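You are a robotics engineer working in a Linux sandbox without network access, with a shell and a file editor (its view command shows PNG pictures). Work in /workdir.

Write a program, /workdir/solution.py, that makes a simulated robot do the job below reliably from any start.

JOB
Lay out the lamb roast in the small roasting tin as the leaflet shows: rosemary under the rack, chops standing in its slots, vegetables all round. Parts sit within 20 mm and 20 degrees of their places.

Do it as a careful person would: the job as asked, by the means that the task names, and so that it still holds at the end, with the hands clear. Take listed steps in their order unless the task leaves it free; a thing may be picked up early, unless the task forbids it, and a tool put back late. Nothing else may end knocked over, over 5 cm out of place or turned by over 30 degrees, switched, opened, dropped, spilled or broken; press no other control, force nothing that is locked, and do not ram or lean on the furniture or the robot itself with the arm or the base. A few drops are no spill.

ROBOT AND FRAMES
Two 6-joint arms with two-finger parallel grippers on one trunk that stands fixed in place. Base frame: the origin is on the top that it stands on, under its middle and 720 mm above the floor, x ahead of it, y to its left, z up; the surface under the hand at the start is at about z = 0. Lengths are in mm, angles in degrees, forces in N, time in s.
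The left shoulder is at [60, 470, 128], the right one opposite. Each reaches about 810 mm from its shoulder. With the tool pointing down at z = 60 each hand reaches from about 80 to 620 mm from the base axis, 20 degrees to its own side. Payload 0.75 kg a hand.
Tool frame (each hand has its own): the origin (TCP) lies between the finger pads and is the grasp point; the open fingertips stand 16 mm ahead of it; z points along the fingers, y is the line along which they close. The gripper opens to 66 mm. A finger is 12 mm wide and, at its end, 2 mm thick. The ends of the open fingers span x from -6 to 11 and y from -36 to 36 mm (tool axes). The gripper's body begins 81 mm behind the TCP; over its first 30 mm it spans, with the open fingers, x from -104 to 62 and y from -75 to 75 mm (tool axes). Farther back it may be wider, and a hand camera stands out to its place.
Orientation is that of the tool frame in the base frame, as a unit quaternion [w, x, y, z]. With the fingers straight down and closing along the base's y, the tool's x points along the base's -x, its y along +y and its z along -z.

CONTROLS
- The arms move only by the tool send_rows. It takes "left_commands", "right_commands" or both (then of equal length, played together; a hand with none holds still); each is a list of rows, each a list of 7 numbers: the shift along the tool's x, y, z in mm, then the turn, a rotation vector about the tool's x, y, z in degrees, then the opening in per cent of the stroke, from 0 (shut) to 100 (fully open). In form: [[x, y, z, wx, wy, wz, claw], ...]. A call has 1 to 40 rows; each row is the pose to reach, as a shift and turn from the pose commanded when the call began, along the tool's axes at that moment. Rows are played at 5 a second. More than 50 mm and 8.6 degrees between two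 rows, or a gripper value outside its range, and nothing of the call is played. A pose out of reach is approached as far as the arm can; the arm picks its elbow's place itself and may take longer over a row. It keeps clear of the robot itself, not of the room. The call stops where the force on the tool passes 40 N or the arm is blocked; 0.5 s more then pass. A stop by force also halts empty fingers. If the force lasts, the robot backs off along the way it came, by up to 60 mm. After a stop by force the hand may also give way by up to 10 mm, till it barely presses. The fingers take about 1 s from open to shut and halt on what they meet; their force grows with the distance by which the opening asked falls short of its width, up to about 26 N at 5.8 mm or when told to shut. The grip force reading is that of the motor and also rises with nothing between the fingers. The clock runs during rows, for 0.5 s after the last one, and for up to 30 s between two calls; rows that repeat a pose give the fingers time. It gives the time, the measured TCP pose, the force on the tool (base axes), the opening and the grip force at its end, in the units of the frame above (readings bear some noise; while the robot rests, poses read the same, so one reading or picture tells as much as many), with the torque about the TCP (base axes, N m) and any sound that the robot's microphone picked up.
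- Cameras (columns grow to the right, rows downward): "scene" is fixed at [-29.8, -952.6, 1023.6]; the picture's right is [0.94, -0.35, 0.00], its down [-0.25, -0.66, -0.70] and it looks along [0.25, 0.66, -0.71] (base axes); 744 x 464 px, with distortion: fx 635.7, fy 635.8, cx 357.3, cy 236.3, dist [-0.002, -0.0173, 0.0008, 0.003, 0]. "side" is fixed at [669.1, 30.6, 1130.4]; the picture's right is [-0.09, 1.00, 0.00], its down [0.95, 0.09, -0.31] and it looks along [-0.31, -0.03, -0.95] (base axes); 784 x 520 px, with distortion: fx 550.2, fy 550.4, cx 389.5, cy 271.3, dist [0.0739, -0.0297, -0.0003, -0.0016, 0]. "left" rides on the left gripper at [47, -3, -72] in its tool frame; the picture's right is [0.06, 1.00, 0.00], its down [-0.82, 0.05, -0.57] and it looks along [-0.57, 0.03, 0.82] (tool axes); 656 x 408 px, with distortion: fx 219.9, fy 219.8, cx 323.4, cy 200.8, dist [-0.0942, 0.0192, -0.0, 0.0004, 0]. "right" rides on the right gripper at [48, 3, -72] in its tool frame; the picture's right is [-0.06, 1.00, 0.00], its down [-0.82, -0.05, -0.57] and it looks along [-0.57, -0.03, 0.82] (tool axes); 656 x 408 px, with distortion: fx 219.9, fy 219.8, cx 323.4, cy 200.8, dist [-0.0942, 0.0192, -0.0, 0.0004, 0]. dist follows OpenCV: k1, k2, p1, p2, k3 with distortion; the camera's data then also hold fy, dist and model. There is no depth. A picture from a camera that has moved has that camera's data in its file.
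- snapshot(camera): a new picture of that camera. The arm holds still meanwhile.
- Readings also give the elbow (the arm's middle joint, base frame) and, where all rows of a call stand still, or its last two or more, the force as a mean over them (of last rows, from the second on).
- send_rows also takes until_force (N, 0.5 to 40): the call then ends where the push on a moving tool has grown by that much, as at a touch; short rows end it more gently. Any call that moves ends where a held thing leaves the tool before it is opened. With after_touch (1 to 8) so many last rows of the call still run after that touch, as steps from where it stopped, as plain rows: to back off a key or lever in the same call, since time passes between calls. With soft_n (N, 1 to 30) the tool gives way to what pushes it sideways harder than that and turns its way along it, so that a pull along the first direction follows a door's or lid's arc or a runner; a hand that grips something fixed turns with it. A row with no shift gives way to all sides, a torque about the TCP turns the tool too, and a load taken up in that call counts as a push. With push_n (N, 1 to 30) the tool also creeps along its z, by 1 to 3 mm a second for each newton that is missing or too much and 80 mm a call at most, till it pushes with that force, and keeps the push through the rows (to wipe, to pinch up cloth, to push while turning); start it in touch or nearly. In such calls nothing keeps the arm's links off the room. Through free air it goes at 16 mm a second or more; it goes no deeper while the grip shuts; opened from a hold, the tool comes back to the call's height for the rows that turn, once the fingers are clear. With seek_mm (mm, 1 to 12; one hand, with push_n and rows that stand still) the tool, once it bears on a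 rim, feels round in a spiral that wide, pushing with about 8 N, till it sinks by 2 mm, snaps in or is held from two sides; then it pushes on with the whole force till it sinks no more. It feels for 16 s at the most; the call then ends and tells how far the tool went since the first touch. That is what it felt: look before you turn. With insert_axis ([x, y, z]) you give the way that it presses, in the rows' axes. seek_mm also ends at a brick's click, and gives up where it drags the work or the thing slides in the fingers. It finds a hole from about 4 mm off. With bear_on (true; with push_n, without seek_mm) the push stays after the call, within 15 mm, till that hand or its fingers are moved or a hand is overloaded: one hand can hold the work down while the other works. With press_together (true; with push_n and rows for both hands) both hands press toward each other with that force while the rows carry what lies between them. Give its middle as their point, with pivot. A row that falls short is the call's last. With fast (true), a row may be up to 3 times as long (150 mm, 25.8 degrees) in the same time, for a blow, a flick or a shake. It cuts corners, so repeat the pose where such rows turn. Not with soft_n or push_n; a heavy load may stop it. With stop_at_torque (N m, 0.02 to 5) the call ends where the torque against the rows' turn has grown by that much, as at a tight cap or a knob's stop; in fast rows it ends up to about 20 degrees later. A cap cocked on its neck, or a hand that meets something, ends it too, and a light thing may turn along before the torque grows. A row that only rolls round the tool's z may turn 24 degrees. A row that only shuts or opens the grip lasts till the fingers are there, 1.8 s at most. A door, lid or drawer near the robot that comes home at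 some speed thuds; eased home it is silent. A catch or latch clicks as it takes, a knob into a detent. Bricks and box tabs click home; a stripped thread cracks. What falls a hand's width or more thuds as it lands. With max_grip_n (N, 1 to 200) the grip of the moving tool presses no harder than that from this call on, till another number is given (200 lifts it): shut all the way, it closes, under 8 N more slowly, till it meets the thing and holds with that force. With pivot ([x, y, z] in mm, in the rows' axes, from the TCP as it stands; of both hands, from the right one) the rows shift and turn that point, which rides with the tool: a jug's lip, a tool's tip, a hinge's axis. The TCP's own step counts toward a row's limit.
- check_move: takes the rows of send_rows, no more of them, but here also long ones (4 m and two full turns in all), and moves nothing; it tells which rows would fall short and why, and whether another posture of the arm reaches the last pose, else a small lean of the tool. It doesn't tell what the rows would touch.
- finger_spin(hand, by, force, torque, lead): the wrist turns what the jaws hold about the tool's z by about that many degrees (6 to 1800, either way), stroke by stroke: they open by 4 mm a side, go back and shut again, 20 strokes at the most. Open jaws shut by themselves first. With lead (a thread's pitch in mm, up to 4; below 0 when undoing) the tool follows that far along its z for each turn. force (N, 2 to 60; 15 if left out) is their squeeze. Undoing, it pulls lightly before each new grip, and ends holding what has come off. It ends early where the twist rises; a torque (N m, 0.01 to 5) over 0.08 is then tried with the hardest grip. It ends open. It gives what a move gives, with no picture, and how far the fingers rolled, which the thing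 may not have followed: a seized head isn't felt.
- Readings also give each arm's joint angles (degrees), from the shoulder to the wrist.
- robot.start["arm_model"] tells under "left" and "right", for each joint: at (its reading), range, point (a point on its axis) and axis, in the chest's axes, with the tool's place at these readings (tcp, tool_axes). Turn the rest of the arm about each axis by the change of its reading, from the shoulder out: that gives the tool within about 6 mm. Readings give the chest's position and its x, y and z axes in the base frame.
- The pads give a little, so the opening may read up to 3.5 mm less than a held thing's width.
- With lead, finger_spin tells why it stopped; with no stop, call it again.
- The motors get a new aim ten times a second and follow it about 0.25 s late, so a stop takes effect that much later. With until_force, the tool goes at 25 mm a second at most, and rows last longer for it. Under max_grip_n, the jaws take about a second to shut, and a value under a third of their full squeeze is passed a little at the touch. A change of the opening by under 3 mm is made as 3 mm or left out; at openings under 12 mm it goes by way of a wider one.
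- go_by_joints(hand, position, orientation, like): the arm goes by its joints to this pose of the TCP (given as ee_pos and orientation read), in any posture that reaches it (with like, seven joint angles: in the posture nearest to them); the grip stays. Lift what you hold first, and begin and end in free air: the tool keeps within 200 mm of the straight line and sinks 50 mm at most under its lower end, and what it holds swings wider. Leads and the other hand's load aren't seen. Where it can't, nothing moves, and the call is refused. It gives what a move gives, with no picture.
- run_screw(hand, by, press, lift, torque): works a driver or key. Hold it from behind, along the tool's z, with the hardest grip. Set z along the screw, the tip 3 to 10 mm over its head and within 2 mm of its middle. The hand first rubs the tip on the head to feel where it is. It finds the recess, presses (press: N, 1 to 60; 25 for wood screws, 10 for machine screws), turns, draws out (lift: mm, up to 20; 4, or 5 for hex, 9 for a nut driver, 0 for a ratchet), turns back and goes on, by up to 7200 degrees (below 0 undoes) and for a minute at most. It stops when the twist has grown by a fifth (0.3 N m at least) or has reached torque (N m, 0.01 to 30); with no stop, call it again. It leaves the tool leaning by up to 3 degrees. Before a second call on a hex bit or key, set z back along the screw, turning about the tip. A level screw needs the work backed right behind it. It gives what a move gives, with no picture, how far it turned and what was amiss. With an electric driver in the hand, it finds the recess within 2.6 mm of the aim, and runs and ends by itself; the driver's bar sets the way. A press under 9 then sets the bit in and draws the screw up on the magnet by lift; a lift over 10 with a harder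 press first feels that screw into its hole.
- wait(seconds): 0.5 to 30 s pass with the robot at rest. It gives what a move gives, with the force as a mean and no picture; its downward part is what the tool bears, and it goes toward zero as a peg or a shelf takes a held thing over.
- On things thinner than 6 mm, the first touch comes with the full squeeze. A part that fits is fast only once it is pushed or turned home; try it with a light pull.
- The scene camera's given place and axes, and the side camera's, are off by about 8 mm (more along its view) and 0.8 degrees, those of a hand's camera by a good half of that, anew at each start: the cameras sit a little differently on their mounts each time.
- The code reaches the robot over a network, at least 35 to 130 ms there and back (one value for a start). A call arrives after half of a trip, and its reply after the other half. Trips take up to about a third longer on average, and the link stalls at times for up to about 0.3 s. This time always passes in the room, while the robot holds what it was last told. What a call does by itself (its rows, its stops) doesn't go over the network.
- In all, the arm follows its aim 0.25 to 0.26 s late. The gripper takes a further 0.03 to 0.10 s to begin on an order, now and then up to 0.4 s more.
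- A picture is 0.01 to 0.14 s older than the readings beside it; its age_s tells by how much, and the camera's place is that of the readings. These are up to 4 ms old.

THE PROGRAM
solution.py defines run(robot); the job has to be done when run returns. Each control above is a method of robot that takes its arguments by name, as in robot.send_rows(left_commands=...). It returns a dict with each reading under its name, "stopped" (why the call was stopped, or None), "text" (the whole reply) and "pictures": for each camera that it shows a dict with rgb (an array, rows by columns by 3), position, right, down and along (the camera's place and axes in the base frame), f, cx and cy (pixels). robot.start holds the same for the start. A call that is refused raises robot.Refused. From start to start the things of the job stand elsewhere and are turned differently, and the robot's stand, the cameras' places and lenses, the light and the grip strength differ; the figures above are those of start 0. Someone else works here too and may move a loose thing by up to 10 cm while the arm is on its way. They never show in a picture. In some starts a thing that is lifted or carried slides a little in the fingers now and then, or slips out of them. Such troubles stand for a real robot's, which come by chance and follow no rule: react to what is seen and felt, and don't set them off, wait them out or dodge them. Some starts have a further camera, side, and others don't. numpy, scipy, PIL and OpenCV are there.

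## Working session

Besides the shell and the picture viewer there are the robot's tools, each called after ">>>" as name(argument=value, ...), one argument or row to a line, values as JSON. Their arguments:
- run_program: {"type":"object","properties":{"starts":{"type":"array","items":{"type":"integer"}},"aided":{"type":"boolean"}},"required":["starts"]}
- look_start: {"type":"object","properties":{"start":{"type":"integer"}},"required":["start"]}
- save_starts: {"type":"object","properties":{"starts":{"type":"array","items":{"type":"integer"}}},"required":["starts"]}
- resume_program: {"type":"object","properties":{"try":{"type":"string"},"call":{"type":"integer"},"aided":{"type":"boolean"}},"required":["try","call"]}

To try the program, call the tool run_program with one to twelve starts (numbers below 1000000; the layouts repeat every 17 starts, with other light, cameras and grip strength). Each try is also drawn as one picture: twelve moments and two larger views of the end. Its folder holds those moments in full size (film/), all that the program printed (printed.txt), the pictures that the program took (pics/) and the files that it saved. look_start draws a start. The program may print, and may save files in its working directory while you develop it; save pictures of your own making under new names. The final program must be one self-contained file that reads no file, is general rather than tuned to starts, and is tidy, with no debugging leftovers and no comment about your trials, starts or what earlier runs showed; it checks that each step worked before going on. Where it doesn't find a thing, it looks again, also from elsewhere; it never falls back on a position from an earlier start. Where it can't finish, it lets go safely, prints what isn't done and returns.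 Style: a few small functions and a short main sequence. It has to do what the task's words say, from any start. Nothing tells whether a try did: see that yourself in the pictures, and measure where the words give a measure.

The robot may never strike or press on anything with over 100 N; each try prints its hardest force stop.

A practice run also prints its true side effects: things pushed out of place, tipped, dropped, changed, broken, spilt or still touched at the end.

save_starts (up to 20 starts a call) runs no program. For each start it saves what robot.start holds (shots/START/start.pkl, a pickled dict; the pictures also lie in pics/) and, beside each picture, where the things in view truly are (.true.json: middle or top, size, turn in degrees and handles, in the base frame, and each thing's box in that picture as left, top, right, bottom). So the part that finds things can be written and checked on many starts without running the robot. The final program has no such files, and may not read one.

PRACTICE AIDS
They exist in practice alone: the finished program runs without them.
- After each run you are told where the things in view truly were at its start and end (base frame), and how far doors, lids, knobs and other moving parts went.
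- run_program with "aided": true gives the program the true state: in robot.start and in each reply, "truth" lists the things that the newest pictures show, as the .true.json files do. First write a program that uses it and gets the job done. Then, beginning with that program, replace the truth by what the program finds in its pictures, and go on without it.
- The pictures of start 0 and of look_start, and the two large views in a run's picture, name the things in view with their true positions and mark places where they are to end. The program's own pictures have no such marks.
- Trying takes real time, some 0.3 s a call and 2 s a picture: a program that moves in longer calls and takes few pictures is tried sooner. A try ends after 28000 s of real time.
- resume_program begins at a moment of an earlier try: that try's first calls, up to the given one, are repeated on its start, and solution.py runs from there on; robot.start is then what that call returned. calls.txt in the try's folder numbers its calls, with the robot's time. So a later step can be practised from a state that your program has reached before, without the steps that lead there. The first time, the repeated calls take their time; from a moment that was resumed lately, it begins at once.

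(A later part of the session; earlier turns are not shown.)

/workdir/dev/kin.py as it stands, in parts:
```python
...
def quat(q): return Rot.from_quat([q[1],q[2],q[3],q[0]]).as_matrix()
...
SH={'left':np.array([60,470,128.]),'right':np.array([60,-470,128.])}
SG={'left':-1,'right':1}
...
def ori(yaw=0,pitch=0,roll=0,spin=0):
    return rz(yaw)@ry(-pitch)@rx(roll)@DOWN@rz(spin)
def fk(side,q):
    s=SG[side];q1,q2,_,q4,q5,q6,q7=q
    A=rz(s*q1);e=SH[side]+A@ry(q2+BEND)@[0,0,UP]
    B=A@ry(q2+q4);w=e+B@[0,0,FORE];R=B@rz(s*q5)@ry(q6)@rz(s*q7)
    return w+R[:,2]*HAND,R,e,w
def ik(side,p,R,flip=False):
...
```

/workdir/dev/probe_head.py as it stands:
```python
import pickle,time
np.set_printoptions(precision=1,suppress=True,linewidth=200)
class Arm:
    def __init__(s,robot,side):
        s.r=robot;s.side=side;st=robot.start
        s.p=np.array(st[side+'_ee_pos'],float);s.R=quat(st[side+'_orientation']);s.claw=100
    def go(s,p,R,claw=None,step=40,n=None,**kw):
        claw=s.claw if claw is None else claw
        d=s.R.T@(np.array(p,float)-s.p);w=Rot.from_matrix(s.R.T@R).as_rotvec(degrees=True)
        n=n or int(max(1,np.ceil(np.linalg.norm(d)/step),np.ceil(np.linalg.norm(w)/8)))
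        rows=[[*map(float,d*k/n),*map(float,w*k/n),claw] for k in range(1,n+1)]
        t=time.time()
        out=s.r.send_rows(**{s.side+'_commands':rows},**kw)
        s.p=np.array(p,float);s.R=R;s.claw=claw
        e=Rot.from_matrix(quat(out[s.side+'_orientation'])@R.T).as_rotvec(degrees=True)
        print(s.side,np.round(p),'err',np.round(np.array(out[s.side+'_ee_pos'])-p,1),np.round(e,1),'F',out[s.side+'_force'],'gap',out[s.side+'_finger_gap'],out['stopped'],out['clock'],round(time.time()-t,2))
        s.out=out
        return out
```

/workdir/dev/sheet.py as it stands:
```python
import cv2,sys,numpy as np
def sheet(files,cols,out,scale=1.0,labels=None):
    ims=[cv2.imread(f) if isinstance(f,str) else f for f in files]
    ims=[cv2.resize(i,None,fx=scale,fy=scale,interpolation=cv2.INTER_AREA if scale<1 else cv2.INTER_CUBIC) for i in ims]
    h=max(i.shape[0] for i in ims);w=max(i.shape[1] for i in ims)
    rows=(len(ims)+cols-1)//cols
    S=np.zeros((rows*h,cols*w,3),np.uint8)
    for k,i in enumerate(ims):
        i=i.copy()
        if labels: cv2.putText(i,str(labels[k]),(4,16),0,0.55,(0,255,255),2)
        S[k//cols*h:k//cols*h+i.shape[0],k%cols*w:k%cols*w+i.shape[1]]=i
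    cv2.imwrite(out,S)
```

View /workdir/view/a.png

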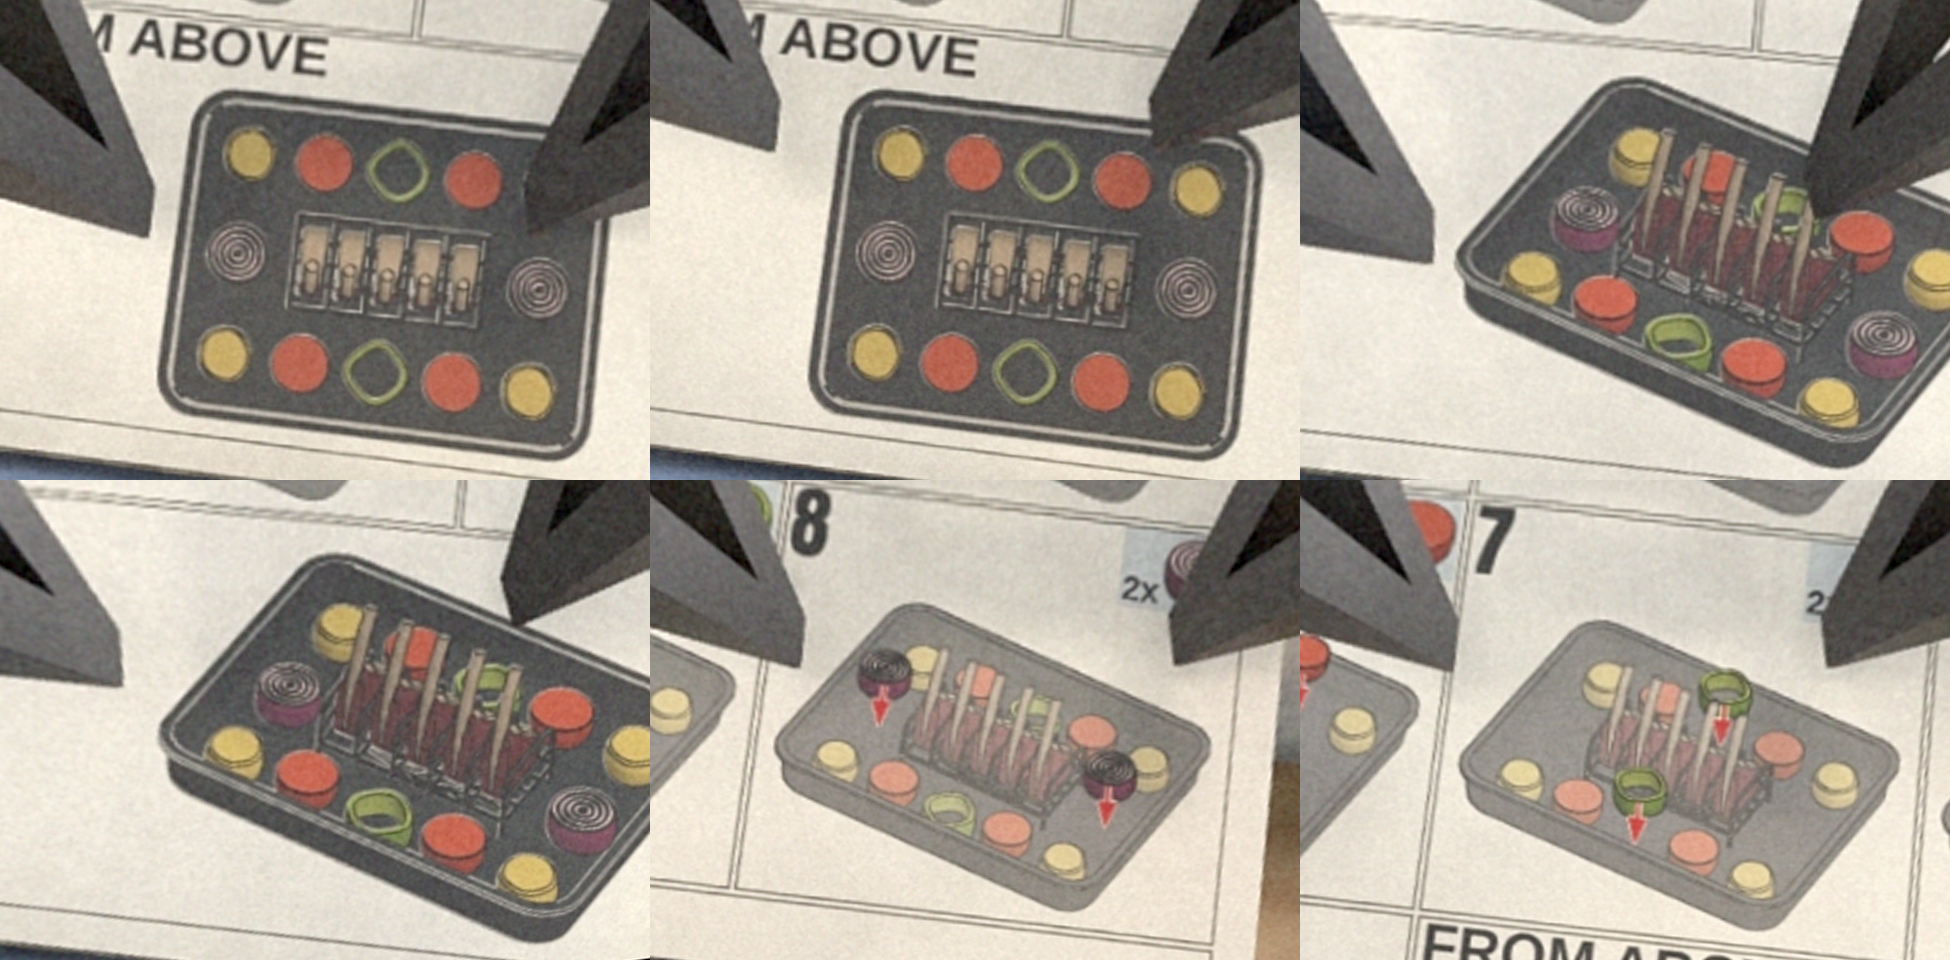

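View /workdir/view/b.png

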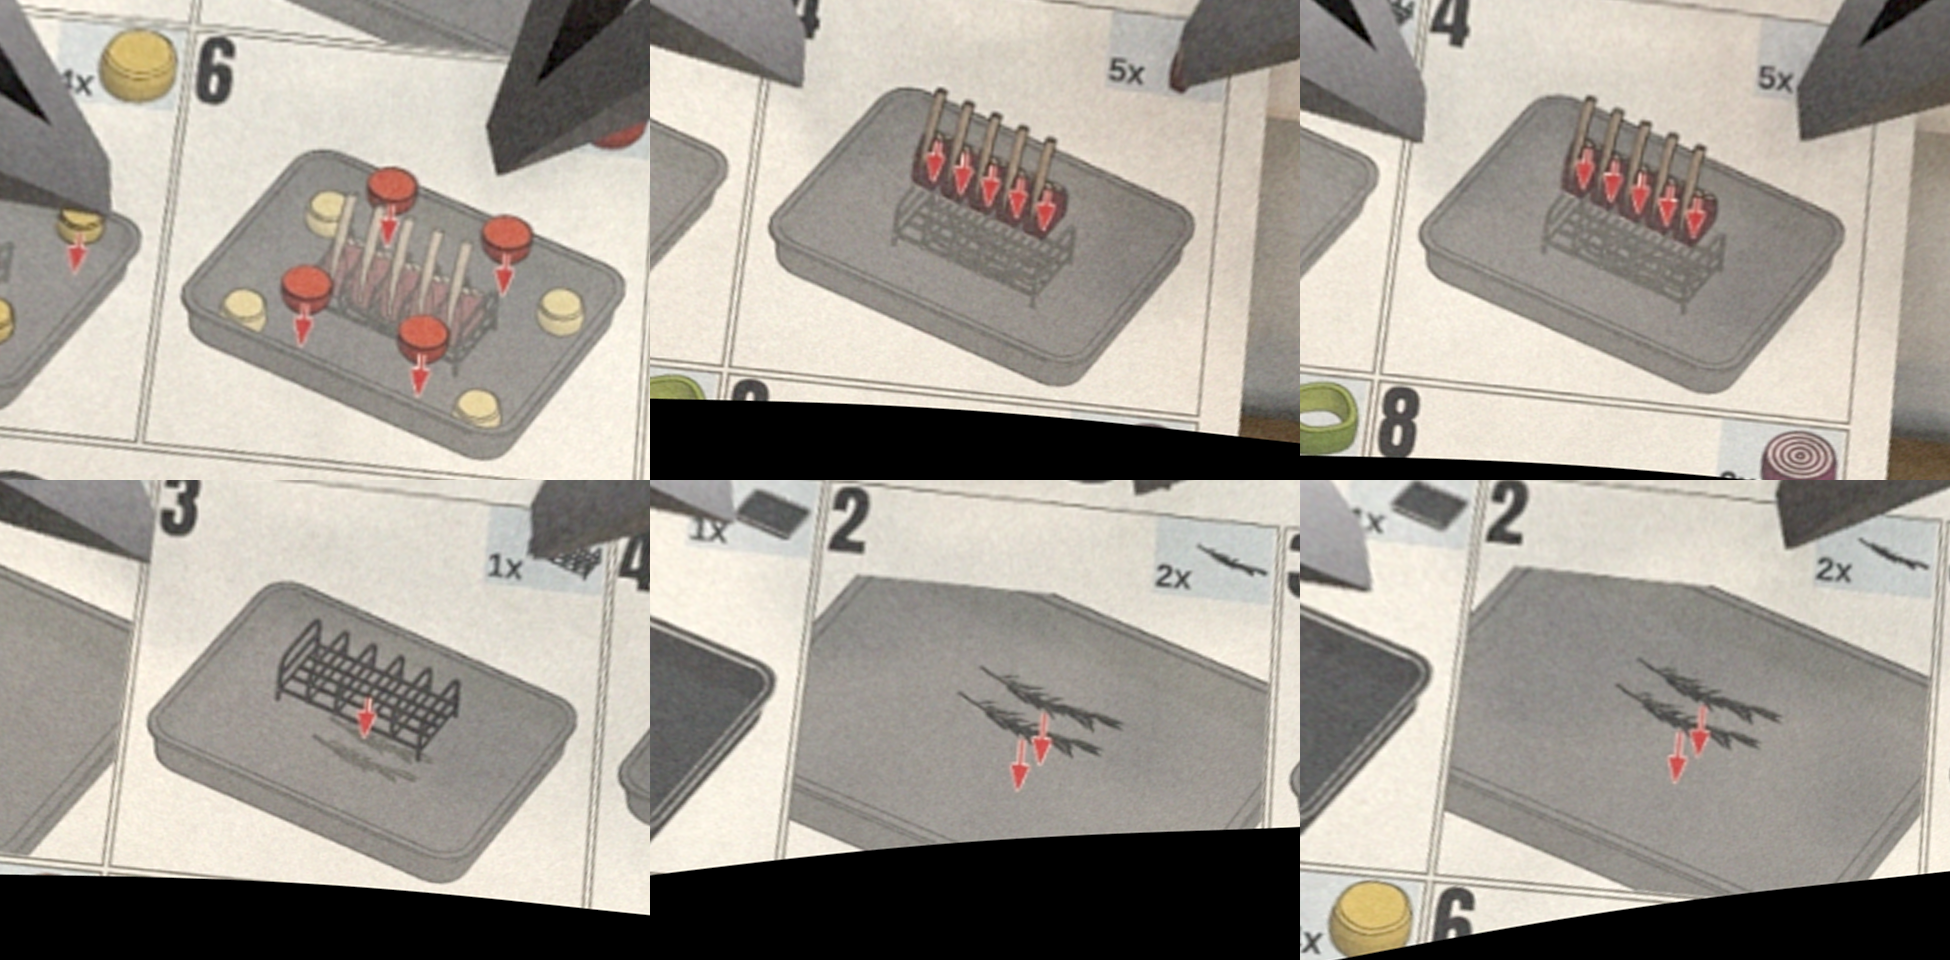

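```bash
cd /workdir; which gcc g++ cc clang; python3 -c "
import pkgutil; print(sorted(m.name for m in pkgutil.iter_modules() if 'site-packages' in str(getattr(m.module_finder,'path',''))))
import pickle
log=pickle.load(open('runs/004_start0/log.pkl','rb'))
o,s=log[9]
print(s['truth']); print(o.get('truth')); print(s['taken']); print([k for k in o])
"
```

```text
['OpenGL', 'PIL', 'absl', 'etils', 'fsspec', 'glfw', 'importlib_resources', 'mujoco', 'numpy', 'scipy', 'typing_extensions', 'zipp']
[{'name': 'small roasting tin', 'centre': [254.0, 62.0, 23.0], 'size': [340.0, 260.0, 45.0], 'yaw': 0.0, 'tilt': 0, 'foot_top_z': [0.0, 45.0]}, {'name': 'long rosemary sprig', 'centre': [533.0, 291.0, 5.0], 'size': [107.0, 24.0, 9.0], 'yaw': -33.0, 'tilt': 0, 'foot_top_z': [0.0, 9.0]}, {'name': 'long rosemary sprig', 'centre': [511.0, 57.0, 5.0], 'size': [107.0, 24.0, 9.0], 'yaw': -77.0, 'tilt': 0, 'foot_top_z': [0.0, 9.0]}, {'name': 'wire chop rack', 'centre': [588.0, 428.0, 29.0], 'size': [159.0, 80.0, 58.0], 'yaw': 168.0, 'tilt': 0, 'foot_top_z': [0.0, 58.0]}, {'name': 'lamb chop', 'centre': [231.0, 502.0, 23.0], 'size': [22.0, 58.0, 118.0], 'yaw': -13.0, 'tilt': 90, 'foot_top_z': [12.0, 34.0]}, {'name': 'lamb chop', 'centre': [321.0, 505.0, 23.0], 'size': [22.0, 58.0, 118.0], 'yaw': -15.0, 'tilt': 90, 'foot_top_z': [12.0, 34.0]}, {'name': 'lamb chop', 'centre': [407.0, 503.0, 23.0], 'size': [22.0, 58.0, 118.0], 'yaw': -12.0, 'tilt': 90, 'foot_top_z': [12.0, 34.0]}, {'name': 'lamb chop', 'centre': [230.0, 352.0, 23.0], 'size': [22.0, 58.0, 118.0], 'yaw': 167.0, 'tilt': 90, 'foot_top_z': [12.0, 34.0]}, {'name': 'lamb chop', 'centre': [307.0, 351.0, 23.0], 'size': [22.0, 58.0, 118.0], 'yaw': 164.0, 'tilt': 90, 'foot_top_z': [12.0, 34.0]}, {'name': 'potato round', 'centre': [433.0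, -231.0, 24.0], 'size': [46.0, 46.0, 24.0], 'yaw': -164.0, 'tilt': 0, 'foot_top_z': [12.0, 36.0]}, {'name': 'potato round', 'centre': [333.0, -192.0, 24.0], 'size': [46.0, 46.0, 24.0], 'yaw': -52.0, 'tilt': 0, 'foot_top_z': [12.0, 36.0]}, {'name': 'potato round', 'centre': [588.0, -310.0, 12.0], 'size': [46.0, 46.0, 24.0], 'yaw': -166.0, 'tilt': 0, 'foot_top_z': [0.0, 24.0]}, {'name': 'potato round', 'centre': [499.0, -442.0, 12.0], 'size': [46.0, 46.0, 24.0], 'yaw': -177.0, 'tilt': 0, 'foot_top_z': [0.0, 24.0]}, {'name': 'tomato half', 'centre': [301.0, -270.0, 26.0], 'size': [48.0, 48.0, 28.0], 'yaw': -93.0, 'tilt': 0, 'foot_top_z': [12.0, 40.0]}, {'name': 'tomato half', 'centre': [262.0, -353.0, 26.0], 'size': [48.0, 48.0, 28.0], 'yaw': 82.0, 'tilt': 0, 'foot_top_z': [12.0, 40.0]}, {'name': 'tomato half', 'centre': [171.0, -325.0, 14.0], 'size': [48.0, 48.0, 28.0], 'yaw': 4.0, 'tilt': 0, 'foot_top_z': [0.0, 28.0]}]
[{'name': 'small roasting tin', 'centre': [254.0, 62.0, 23.0], 'size': [340.0, 260.0, 45.0], 'yaw': 0.0, 'tilt': 0, 'foot_top_z': [0.0, 45.0]}, {'name': 'long rosemary sprig', 'centre': [533.0, 291.0, 5.0], 'size': [107.0, 24.0, 9.0], 'yaw': -33.0, 'tilt': 0, 'foot_top_z': [0.0, 9.0]}, {'name': 'long rosemary sprig', 'centre': [511.0, 57.0, 5.0], 'size': [107.0, 24.0, 9.0], 'yaw': -77.0, 'tilt': 0, 'foot_top_z': [0.0, 9.0]}, {'name': 'wire chop rack', 'centre': [588.0, 428.0, 29.0], 'size': [159.0, 80.0, 58.0], 'yaw': 168.0, 'tilt': 0, 'foot_top_z': [0.0, 58.0]}, {'name': 'lamb chop', 'centre': [231.0, 502.0, 23.0], 'size': [22.0, 58.0, 118.0], 'yaw': -13.0, 'tilt': 90, 'foot_top_z': [12.0, 34.0]}, {'name': 'lamb chop', 'centre': [321.0, 505.0, 23.0], 'size': [22.0, 58.0, 118.0], 'yaw': -15.0, 'tilt': 90, 'foot_top_z': [12.0, 34.0]}, {'name': 'lamb chop',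 'centre': [407.0, 503.0, 23.0], 'size': [22.0, 58.0, 118.0], 'yaw': -12.0, 'tilt': 90, 'foot_top_z': [12.0, 34.0]}, {'name': 'lamb chop', 'centre': [230.0, 352.0, 23.0], 'size': [22.0, 58.0, 118.0], 'yaw': 167.0, 'tilt': 90, 'foot_top_z': [12.0, 34.0]}, {'name': 'lamb chop', 'centre': [307.0, 351.0, 23.0], 'size': [22.0, 58.0, 118.0], 'yaw': 164.0, 'tilt': 90, 'foot_top_z': [12.0, 34.0]}, {'name': 'potato round', 'centre': [433.0, -231.0, 24.0], 'size': [46.0, 46.0, 24.0], 'yaw': -164.0, 'tilt': 0, 'foot_top_z': [12.0, 36.0]}, {'name': 'potato round', 'centre': [333.0, -192.0, 24.0], 'size': [46.0, 46.0, 24.0], 'yaw': -52.0, 'tilt': 0, 'foot_top_z': [12.0, 36.0]}, {'name': 'potato round', 'centre': [588.0, -310.0, 12.0], 'size': [46.0, 46.0, 24.0], 'yaw': -166.0, 'tilt': 0, 'foot_top_z': [0.0, 24.0]}, {'name': 'potato round', 'centre': [499.0, -442.0, 12.0], 'size': [46.0, 46.0, 24.0], 'yaw': -177.0, 'tilt': 0, 'foot_top_z': [0.0, 24.0]}, {'name': 'tomato half', 'centre': [301.0, -270.0, 26.0], 'size': [48.0, 48.0, 28.0], 'yaw': -93.0, 'tilt': 0, 'foot_top_z': [12.0, 40.0]}, {'name': 'tomato half', 'centre': [262.0, -353.0, 26.0], 'size': [48.0, 48.0, 28.0], 'yaw': 82.0, 'tilt': 0, 'foot_top_z': [12.0, 40.0]}, {'name': 'tomato half', 'centre': [171.0, -325.0, 14.0], 'size': [48.0, 48.0, 28.0], 'yaw': 4.0, 'tilt': 0, 'foot_top_z': [0.0, 28.0]}]

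['stopped', 'text', 'clock', 'left_ee_pos', 'left_orientation', 'left_force', 'left_ft_torque', 'left_finger_gap', 'left_grasp_force', 'left_joint angles', 'left_elbow', 'right_ee_pos', 'right_orientation', 'right_force', 'right_ft_torque', 'right_finger_gap', 'right_grasp_force', 'right_joint angles', 'right_elbow', "right joints allow a turn about the tool's z of", 'chest position', 'chest axes', 'truth', 'pictures']which: no gcc in (/usr/local/sbin:/usr/local/bin:/usr/sbin:/usr/bin:/sbin:/bin)
which: no g++ in (/usr/local/sbin:/usr/local/bin:/usr/sbin:/usr/bin:/sbin:/bin)
which: no cc in (/usr/local/sbin:/usr/local/bin:/usr/sbin:/usr/bin:/sbin:/bin)
which: no clang in (/usr/local/sbin:/usr/local/bin:/usr/sbin:/usr/bin:/sbin:/bin)
```

```bash
cd /workdir; cat >> dev/probe_head.py <<'E'
    def path(s,poses,claw=None,**kw):
        claw=s.claw if claw is None else claw
        for i in range(0,len(poses),40):
            ch=poses[i:i+40]
            rows=[[*map(float,s.R.T@(p-s.p)),*map(float,Rot.from_matrix(s.R.T@R).as_rotvec(degrees=True)),claw] for p,R in ch]
            s.out=s.r.send_rows(**{s.side+'_commands':rows},**kw)
            s.p,s.R=ch[-1]
        s.claw=claw;out=s.out
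        e=Rot.from_matrix(quat(out[s.side+'_orientation'])@s.R.T).as_rotvec(degrees=True)
        print(s.side,np.round(s.p),'err',np.round(np.array(out[s.side+'_ee_pos'])-s.p,1),np.round(e,1),'F',out[s.side+'_force'],'gap',out[s.side+'_finger_gap'],out['stopped'],out['clock'])
        return out
    def goq(s,q,**kw):
        q0=ik(s.side,s.p,s.R)
        return s.path(jpath(s.side,q0,q),**kw)
def jpath(side,q0,q1):
    n=1
    while True:
        P=[fk(side,q0+(q1-q0)*k/n)[:2] for k in range(n+1)]
        if all(np.linalg.norm(a[0]-b[0])<42 and np.degrees(Rot.from_matrix(a[1].T@b[1]).magnitude())<8.2 for a,b in zip(P,P[1:])): return P[1:]
        n+=1+n//6
E
cat dev/kin.py dev/probe_head.py > solution.py; cat >> solution.py <<'E'
def okq(side,q):
    if q is None: return False
    return -85<q[1]<60 and 28<q[3]<150 and abs(q[4])<95 and 20<q[5]<115 and abs(q[6])<165
def safe(side,q):
    p,R,e,w=fk(side,q)
    pts=np.array([p+R@[x,y,z] for x in(-104,62) for y in(-75,75) for z in(-81,-140)]+[p+R@[0,0,16],w])
    return pts[:,2].min()>110 and pts[:,0].max()<640 and np.hypot(pts[:,0],pts[:,1]).min()>130 and np.abs(pts[:,1]).max()<640 and pts[:,0].min()>60
def poses(side,rng,n,q0):
    out=[];s=SG[side]
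    while len(out)<n:
        az=s*rng.uniform(-15,70);r=rng.uniform(230,640);z=rng.uniform(135,330)
        p=np.array([60+r*np.cos(np.radians(az)),SH[side][1]+r*np.sin(np.radians(az)),z])
        R=ori(az+rng.uniform(-70,70),rng.uniform(-10,50),rng.uniform(-15,15),rng.uniform(-180,180) if rng.random()<.7 else rng.uniform(-30,30))
        cam=R@[-0.57,0,0.82]
        if cam[2]>-0.55: continue
        hit=p+cam*(-p[2]/cam[2])
        if not(120<hit[0]<750 and abs(hit[1])<650): continue
        q=ik(side,p,R)
        if not okq(side,q): continue
        if not all(safe(side,q0+(q-q0)*t) for t in np.linspace(0.1,1,10)): continue
        out.append(q);q0=q
    return out
def run(robot):
    A={'left':Arm(robot,'left'),'right':Arm(robot,'right')}
    log=[];rng=np.random.default_rng(1)
    park={s:ik(s,[300,-SG[s]*450,320],ori()) for s in A}
    for s in A: A[s].goq(park[s])
    for c in ('scene','side'): log.append((c,None,A['right'].out,robot.snapshot(camera=c)))
    for s,a in A.items():
        for q in poses(s,rng,45,park[s]):
            o=a.goq(q);log.append((s,q,o,robot.snapshot(camera=s)))
        a.goq(ik(s,[300,-SG[s]*300,300],ori()));a.goq(park[s])
    pickle.dump(log,open('log.pkl','wb'))
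E

```

```text
(no output)
```

>>> run_program(
  starts=[0,9,12],
  aided=true,
)

```text
start 0: the program ran to its end; ended at 381 s after 189 calls; force stops 0; side effects: none; picture: runs/006_start0/film.png
truly, at the start (base frame, mm): small roasting tin middle [254.0, 62.0, 23.0], turned 0.0 degrees; long rosemary sprig middle [533.0, 291.0, 5.0], turned -33.0 degrees; long rosemary sprig middle [511.0, 57.0, 5.0], turned -77.0 degrees; wire chop rack middle [588.0, 428.0, 29.0], turned 168.0 degrees; lamb chop middle [231.0, 502.0, 23.0], turned -13.0 degrees; lamb chop middle [321.0, 505.0, 23.0], turned -15.0 degrees; lamb chop middle [407.0, 503.0, 23.0], turned -12.0 degrees; lamb chop middle [230.0, 352.0, 23.0], turned 167.0 degrees; lamb chop middle [307.0, 351.0, 23.0], turned 164.0 degrees; potato round middle [433.0, -231.0, 24.0], turned -164.0 degrees; potato round middle [333.0, -192.0, 24.0], turned -52.0 degrees; potato round middle [588.0, -310.0, 12.0], turned -166.0 degrees; potato round middle [499.0, -442.0, 12.0], turned -177.0 degrees; tomato half middle [301.0, -270.0, 26.0], turned -93.0 degrees; tomato half middle [262.0, -353.0, 26.0], turned 82.0 degrees; tomato half middle [171.0, -325.0, 14.0], turned 4.0 degrees
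truly, at the end (base frame, mm): small roasting tin middle [254.0, 62.0, 23.0], turned 0.0 degrees; long rosemary sprig middle [533.0, 291.0, 5.0], turned -33.0 degrees; long rosemary sprig middle [511.0, 57.0, 5.0], turned -77.0 degrees; wire chop rack middle [588.0, 428.0, 29.0], turned 168.0 degrees; lamb chop middle [231.0, 502.0, 23.0], turned -13.0 degrees; lamb chop middle [321.0, 505.0, 23.0], turned -15.0 degrees; lamb chop middle [407.0, 503.0, 23.0], turned -12.0 degrees; lamb chop middle [230.0, 352.0, 23.0], turned 167.0 degrees; lamb chop middle [307.0, 351.0, 23.0], turned 164.0 degrees; potato round middle [433.0, -231.0, 24.0], turned -164.0 degrees; potato round middle [333.0, -192.0, 24.0], turned -52.0 degrees; potato round middle [588.0, -310.0, 12.0], turned -166.0 degrees; potato round middle [499.0, -442.0, 12.0], turned -177.0 degrees; tomato half middle [301.0, -270.0, 26.0], turned -93.0 degrees; tomato half middle [262.0, -353.0, 26.0], turned 82.0 degrees; tomato half middle [171.0, -325.0, 14.0], turned 4.0 degrees
10.6] [1.2 0.9 0. ] F [8.3, -1.8, 1.3] gap 66.1 None 301.2
right [ 424. -370.  230.] err [ 2.5  1.2 -4.2] [1.  1.1 0.4] F [8.8, 3.2, 3.6] gap 66.1 None 302.9
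right [240. -74. 223.] err [-0.   1.3 -4.8] [-0.8  0.   0.2] F [4.6, 8.9, 2.6] gap 66.1 None 305.7
right [ 209. -215.  139.] err [1.  2.4 1.9] [ 0.2 -0.2 -0.1] F [2.2, 5.4, 0.2] gap 66.1 None 307.4
right [398. -91. 222.] err [-2.5 -3.9 -0.6] [-0.3  0.3  0.1] F [-5.1, -4.3, -1.3] gap 66.1 None 310.1
right [311.  15. 158.] err [-0.2 -1.7  0.8] [ 0.2  0.1 -0.2] F [-5.8, -8.8, -2.4] gap 66.1 None 313.8
right [ 244. -280.  146.] err [ 1.3  3.9 -0.5] [ 0.5 -0.1  0.4] F [5.0, 4.5, -0.8] gap 66.1 None 316.9
right [ 407. -239.  137.] err [-3.8 -0.9  1.6] [ 0.2  0.5 -0.1] F [-6.0, -5.2, -1.3] gap 66.1 None 319.6
right [ 279. -271.  249.] err [ 2.3  0.2 -1.1] [ 0.1 -0.3  0.3] F [6.2, 1.5, 1.5] gap 66.1 None 322.7
right [ 455. -456.  157.] err [-0.2  2.8  2. ] [0.9 0.  0.6] F [0.7, -1.5, 2.7] gap 66.1 None 326.4
right [ 310. -479.  220.] err [ 1.8  0.7 -0.8] [ 1.1 -0.3 -0.2] F [4.4, -0.6, 2.0] gap 66.1 None 331.5
right [ 412. -428.  169.] err [-3.6  1.1 -2.1] [ 0.9  0.  -0.4] F [-6.6, -0.9, -3.4] gap 66.1 None 333.4
right [ 313. -281.  197.] err [ 1.8  0.  -0.8] [0.1 0.4 0.3] F [6.7, 3.5, 1.8] gap 66.1 None 337.1
right [ 461. -179.  220.] err [-0.4 -0.1  1.7] [ 0.3  0.3 -0.4] F [-11.7, -8.9, -6.7] gap 66.1 None 345.2
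right [ 460. -349.  151.] err [ 0.6  3.5 -6.1] [0.2 1.3 0.1] F [8.0, 4.3, 0.7] gap 66.1 None 351.1
right [ 305. -469.  219.] err [ 1.9 -0.1 -1.6] [ 0.7 -0.1 -0. ] F [4.5, -0.5, 1.1] gap 66.1 None 353.4
right [ 263. -353.  293.] err [-0.8 -0.1 -3.8] [0.5 0.7 0.1] F [0.5, -0.1, -3.7] gap 66.1 None 355.4
right [ 283. -152.  199.] err [-2.1 -3.   1.7] [-0.3  0.1 -0.2] F [-4.2, -5.6, -2.3] gap 66.1 None 359.1
right [ 388. -369.  181.] err [ 0.8  1.  -1.5] [0.6 0.4 0.3] F [7.7, -0.2, 1.4] gap 66.1 None 364.2
right [ 268. -279.  176.] err [1.  0.6 0.4] [0.6 0.  0.1] F [6.4, 1.7, 1.4] gap 66.1 None 367.5
right [ 426. -328.  247.] err [-1.3 -0.1 -0.6] [ 1.  -0.  -0.3] F [-7.8, -2.8, -5.0] gap 66.1 None 369.2
right [210. -75. 295.] err [-0.5  1.6 -2.8] [-0.4  0.1 -0.4] F [1.3, 6.4, 3.4] gap 66.1 None 372.9
right [ 419. -156.  151.] err [-0.4 -0.3  0.9] [ 0.  -0.   0.2] F [-7.5, -7.0, -3.3] gap 66.1 None 376.0
right [ 300. -300.  300.] err [ 2.8  2.1 -0.1] [ 0.3  0.  -0.1] F [5.9, 3.8, 3.7] gap 66.1 None 379.7
right [ 300. -450.  320.] err [ 1.6  0.1 -0.5] [ 0.8 -0.  -0.2] F [5.8, 0.1, 3.4] gap 66.1 None 381.1

start 9: the program ran to its end; ended at 380 s after 189 calls; force stops 0; side effects: none; picture: runs/006_start9/film.png
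truly, at the start (base frame, mm): small roasting tin middle [280.0, 26.0, 23.0], turned 8.0 degrees; long rosemary sprig middle [550.0, 160.0, 5.0], turned 99.0 degrees; long rosemary sprig middle [403.0, 310.0, 17.0], turned -90.0 degrees; wire chop rack middle [541.0, 370.0, 29.0], turned -135.0 degrees; lamb chop middle [206.0, 461.0, 23.0], turned -13.0 degrees; lamb chop middle [296.0, 463.0, 23.0], turned -15.0 degrees; lamb chop middle [382.0, 461.0, 23.0], turned -12.0 degrees; lamb chop middle [205.0, 310.0, 23.0], turned 167.0 degrees; lamb chop middle [282.0, 310.0, 23.0], turned 164.0 degrees; potato round middle [176.0, -215.0, 12.0], turned -74.0 degrees; potato round middle [330.0, -297.0, 24.0], turned 18.0 degrees; potato round middle [572.0, -360.0, 12.0], turned -2.0 degrees; potato round middle [533.0, -68.0, 12.0], turned -149.0 degrees; tomato half middle [371.0, -373.0, 26.0], turned 39.0 degrees; tomato half middle [335.0, -487.0, 14.0], turned -26.0 degrees; tomato half middle [500.0, -297.0, 26.0], turned -3.0 degrees
truly, at the end (base frame, mm): small roasting tin middle [280.0, 26.0, 23.0], turned 8.0 degrees; long rosemary sprig middle [550.0, 160.0, 5.0], turned 99.0 degrees; long rosemary sprig middle [403.0, 310.0, 17.0], turned -90.0 degrees; wire chop rack middle [541.0, 370.0, 29.0], turned -135.0 degrees; lamb chop middle [206.0, 461.0, 23.0], turned -13.0 degrees; lamb chop middle [296.0, 463.0, 23.0], turned -15.0 degrees; lamb chop middle [382.0, 461.0, 23.0], turned -12.0 degrees; lamb chop middle [205.0, 310.0, 23.0], turned 167.0 degrees; lamb chop middle [282.0, 310.0, 23.0], turned 164.0 degrees; potato round middle [176.0, -215.0, 12.0], turned -74.0 degrees; potato round middle [330.0, -297.0, 24.0], turned 18.0 degrees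; potato round middle [572.0, -360.0, 12.0], turned -2.0 degrees; potato round middle [533.0, -68.0, 12.0], turned -149.0 degrees; tomato half middle [371.0, -373.0, 26.0], turned 39.0 degrees; tomato half middle [335.0, -487.0, 14.0], turned -26.0 degrees; tomato half middle [500.0, -297.0, 26.0], turned -3.0 degrees
6 -12.2] [1.  0.9 0.3] F [10.4, -2.2, 2.9] gap 66.0 None 300.0
right [ 424. -370.  230.] err [ 2.9  2.2 -7.6] [0.8 1.2 0.1] F [9.1, 2.2, 2.4] gap 66.0 None 301.7
right [240. -74. 223.] err [ 1.8  1.7 -4.4] [-1.1  0.4  0.1] F [2.5, 7.7, 3.3] gap 66.0 None 304.4
right [ 209. -215.  139.] err [2.2 1.8 1.6] [-0.2  0.2 -0.3] F [2.3, 5.7, 0.5] gap 66.0 None 306.1
right [398. -91. 222.] err [-0.9 -2.  -1.2] [-0.5 -0.   0.2] F [-6.0, -3.4, -1.6] gap 66.0 None 308.8
right [311.  15. 158.] err [ 0.5 -1.2  1.8] [-0.   0.3 -0.3] F [-4.9, -8.0, -2.4] gap 66.0 None 312.5
right [ 244. -280.  146.] err [-0.2  3.3 -0.9] [0.3 0.  0.5] F [3.9, 4.7, -0.8] gap 66.0 None 315.6
right [ 407. -239.  137.] err [-5.  -0.6  0.7] [ 0.4  0.7 -0.1] F [-5.3, -5.2, -0.9] gap 66.0 None 318.3
right [ 279. -271.  249.] err [ 4.  -0.1 -1.4] [-0.1 -0.   0. ] F [5.7, 1.6, 1.5] gap 66.0 None 321.4
right [ 455. -456.  157.] err [-1.   2.1  1.6] [ 0.9 -0.2  0.5] F [-1.0, -1.4, 3.2] gap 66.0 None 325.2
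right [ 310. -479.  220.] err [ 1.1  0.6 -1.3] [ 1.2  0.  -0.5] F [5.3, -0.5, 1.1] gap 66.0 None 330.3
right [ 412. -428.  169.] err [-1.1  0.9 -0.4] [ 0.9 -0.1 -0.5] F [-6.6, -1.0, -1.7] gap 66.0 None 332.2
right [ 313. -281.  197.] err [ 2.7 -0.8 -1.7] [0.2 0.4 0.2] F [5.3, 3.1, 2.7] gap 66.0 None 335.9
right [ 461. -179.  220.] err [ 0.6 -0.7  1.3] [ 0.4  0.4 -0.4] F [-11.6, -8.4, -6.5] gap 66.0 None 344.0
right [ 460. -349.  151.] err [-0.8  3.6 -7.4] [0.3 1.5 0.2] F [8.5, 4.0, 0.4] gap 66.0 None 349.9
right [ 305. -469.  219.] err [ 1.9 -0.2 -0.8] [ 0.4  0.  -0. ] F [4.7, 0.3, 1.1] gap 66.0 None 352.2
right [ 263. -353.  293.] err [-1.2  2.  -6.1] [0.2 0.6 0.2] F [1.7, 0.1, -3.9] gap 66.0 None 354.1
right [ 283. -152.  199.] err [-1.2 -3.4  1.7] [-0.3  0.1 -0.4] F [-5.2, -4.2, -0.5] gap 66.0 None 357.8
right [ 388. -369.  181.] err [ 0.6  0.8 -2.2] [0.5 0.5 0.5] F [7.1, 0.6, 1.6] gap 66.0 None 362.9
right [ 268. -279.  176.] err [3.2 0.2 0.5] [0.7 0.1 0.3] F [5.0, 3.0, 1.0] gap 66.0 None 366.1
right [ 426. -328.  247.] err [-0.4  1.3  0.7] [ 1.   0.1 -0.2] F [-8.2, -3.1, -4.2] gap 66.0 None 367.8
right [210. -75. 295.] err [-1.5  2.3 -3.3] [-0.5  0.3 -0.4] F [1.4, 7.3, 3.4] gap 66.0 None 371.5
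right [ 419. -156.  151.] err [2.3 0.3 1.1] [ 0.1 -0.1  0.1] F [-7.4, -7.9, -2.6] gap 66.0 None 374.6
right [ 300. -300.  300.] err [ 2.8  1.7 -0.2] [ 0.2  0.  -0.1] F [5.3, 3.7, 2.8] gap 66.0 None 378.3
right [ 300. -450.  320.] err [ 1.5  1.  -1.1] [ 0.6  0.1 -0.1] F [6.0, -0.1, 3.4] gap 66.0 None 379.7

start 12: the program ran to its end; ended at 379 s after 189 calls; force stops 0; side effects: none; picture: runs/006_start12/film.png
truly, at the start (base frame, mm): small roasting tin middle [342.0, -24.0, 23.0], turned -90.0 degrees; long rosemary sprig middle [401.0, 242.0, 17.0], turned 90.0 degrees; long rosemary sprig middle [532.0, 22.0, 5.0], turned -118.0 degrees; wire chop rack middle [580.0, 197.0, 29.0], turned 11.0 degrees; lamb chop middle [222.0, 409.0, 23.0], turned -12.0 degrees; lamb chop middle [312.0, 412.0, 23.0], turned -14.0 degrees; lamb chop middle [398.0, 411.0, 23.0], turned -11.0 degrees; lamb chop middle [222.0, 259.0, 23.0], turned 168.0 degrees; lamb chop middle [299.0, 259.0, 23.0], turned 165.0 degrees; potato round middle [516.0, -377.0, 24.0], turned 98.0 degrees; potato round middle [165.0, -175.0, 12.0], turned 27.0 degrees; potato round middle [222.0, -517.0, 19.0], turned -54.0 degrees; potato round middle [530.0, -121.0, 12.0], turned -161.0 degrees; tomato half middle [492.0, -303.0, 26.0], turned 80.0 degrees; tomato half middle [345.0, -285.0, 26.0], turned -16.0 degrees; tomato half middle [333.0, -405.0, 26.0], turned -36.0 degrees
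truly, at the end (base frame, mm): small roasting tin middle [342.0, -24.0, 23.0], turned -90.0 degrees; long rosemary sprig middle [401.0, 242.0, 17.0], turned 90.0 degrees; long rosemary sprig middle [532.0, 22.0, 5.0], turned -118.0 degrees; wire chop rack middle [580.0, 197.0, 29.0], turned 11.0 degrees; lamb chop middle [222.0, 409.0, 23.0], turned -12.0 degrees; lamb chop middle [312.0, 412.0, 23.0], turned -14.0 degrees; lamb chop middle [398.0, 411.0, 23.0], turned -11.0 degrees; lamb chop middle [222.0, 259.0, 23.0], turned 168.0 degrees; lamb chop middle [299.0, 259.0, 23.0], turned 165.0 degrees; potato round middle [516.0, -377.0, 24.0], turned 98.0 degrees; potato round middle [165.0, -175.0, 12.0], turned 27.0 degrees; potato round middle [222.0, -517.0, 19.0], turned -54.0 degrees; potato round middle [530.0, -121.0, 12.0], turned -161.0 degrees; tomato half middle [492.0, -303.0, 26.0], turned 80.0 degrees; tomato half middle [345.0, -285.0, 26.0], turned -16.0 degrees; tomato half middle [333.0, -405.0, 26.0], turned -36.0 degrees
9] [0.6 0.9 0.2] F [12.0, -2.1, 3.9] gap 65.9 None 299.1
right [ 424. -370.  230.] err [-0.2 -0.2 -4.6] [0.5 1.3 0.3] F [9.6, 1.8, 2.8] gap 65.9 None 300.8
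right [240. -74. 223.] err [ 2.4  2.1 -5. ] [-0.9  0.3 -0. ] F [3.1, 8.5, 3.1] gap 65.9 None 303.4
right [ 209. -215.  139.] err [1.3 3.7 0.5] [-0.4  0.2 -0.2] F [2.1, 5.6, 0.7] gap 65.9 None 305.1
right [398. -91. 222.] err [-4.  -3.9 -0.8] [-0.4  0.5  0.2] F [-6.5, -4.6, -0.9] gap 65.9 None 307.8
right [311.  15. 158.] err [ 0.  -2.9 -0.9] [-0.3  0.5 -0.4] F [-5.6, -8.3, -2.4] gap 65.9 None 311.6
right [ 244. -280.  146.] err [ 4.2  3.9 -1.2] [0.5 0.2 0.5] F [6.0, 4.8, 0.1] gap 65.9 None 314.7
right [ 407. -239.  137.] err [-3.7  0.1  0.9] [ 0.2  0.7 -0.3] F [-6.4, -5.2, -0.7] gap 65.9 None 317.4
right [ 279. -271.  249.] err [ 3.5 -0.5 -2.1] [ 0.1 -0.2  0.2] F [6.4, 2.1, 1.4] gap 65.9 None 320.5
right [ 455. -456.  157.] err [0.2 3.1 2.5] [ 0.9 -0.2  0.5] F [0.5, -1.2, 4.1] gap 65.9 None 324.2
right [ 310. -479.  220.] err [2.6 1.9 0.6] [ 1.2 -0.2 -0.1] F [5.3, 0.5, 2.6] gap 65.9 None 329.3
right [ 412. -428.  169.] err [-2.4  0.7 -2.5] [ 0.8  0.3 -0.3] F [-6.3, -1.5, -2.8] gap 65.9 None 331.2
right [ 313. -281.  197.] err [ 1.6 -0.9 -0.8] [-0.2  0.3 -0. ] F [6.8, 3.2, 2.1] gap 65.9 None 334.9
right [ 461. -179.  220.] err [ 0.9 -1.6  1.1] [ 0.2  0.5 -0.4] F [-13.2, -8.7, -5.9] gap 65.9 None 343.2
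right [ 460. -349.  151.] err [ 0.7  3.2 -6.6] [-0.   1.3  0.3] F [9.0, 5.4, 0.8] gap 65.9 None 349.1
right [ 305. -469.  219.] err [ 2.7  0.9 -1. ] [ 0.2  0.  -0.4] F [5.9, -1.1, 2.5] gap 65.9 None 351.4
right [ 263. -353.  293.] err [ 0.4  0.3 -2.8] [-0.   0.6  0. ] F [0.5, 0.0, -4.2] gap 65.9 None 353.2
right [ 283. -152.  199.] err [ 0.5 -3.9 -0.5] [-0.5  0.2 -0.2] F [-4.4, -5.5, -3.2] gap 65.9 None 356.9
right [ 388. -369.  181.] err [ 0.6  1.3 -2.7] [0.5 0.8 0.6] F [8.1, 0.4, 2.7] gap 65.9 None 362.0
right [ 268. -279.  176.] err [3.2 1.3 1.2] [ 0.4 -0.3 -0.2] F [6.1, 2.4, 1.6] gap 65.9 None 365.1
right [ 426. -328.  247.] err [-4.3  0.6 -0.9] [ 0.5  0.2 -0.3] F [-8.3, -1.8, -4.6] gap 65.9 None 366.8
right [210. -75. 295.] err [-0.5  0.5 -2.3] [-0.6  0.5 -0.7] F [0.8, 7.8, 4.1] gap 65.9 None 370.5
right [ 419. -156.  151.] err [-0.3 -0.1  2.2] [-0.   0.2  0.1] F [-8.8, -8.2, -2.8] gap 65.9 None 373.6
right [ 300. -300.  300.] err [ 2.9  1.9 -1.2] [ 0.2  0.  -0.1] F [5.6, 4.4, 4.2] gap 65.9 None 377.3
right [ 300. -450.  320.] err [ 1.   1.5 -1.8] [ 0.5 -0.2 -0.2] F [5.7, 0.9, 4.5] gap 65.9 None 378.7
```

```bash
cd /workdir
python3 -c "
import sys,pickle; sys.path.insert(0,'dev')
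from sheet import *
ims=[]
for s,idx in ((0,(5,20,60)),(9,(11,30,70)),(12,(14,38,80))):
    log=pickle.load(open(f'runs/006_start{s}/log.pkl','rb'))
    for i in idx: c,q,o,sn=log[i]; ims.append(sn['pictures'][c]['rgb'][...,::-1])
sheet(ims,3,'view/a.png')
"
```

```text
(no output)
```

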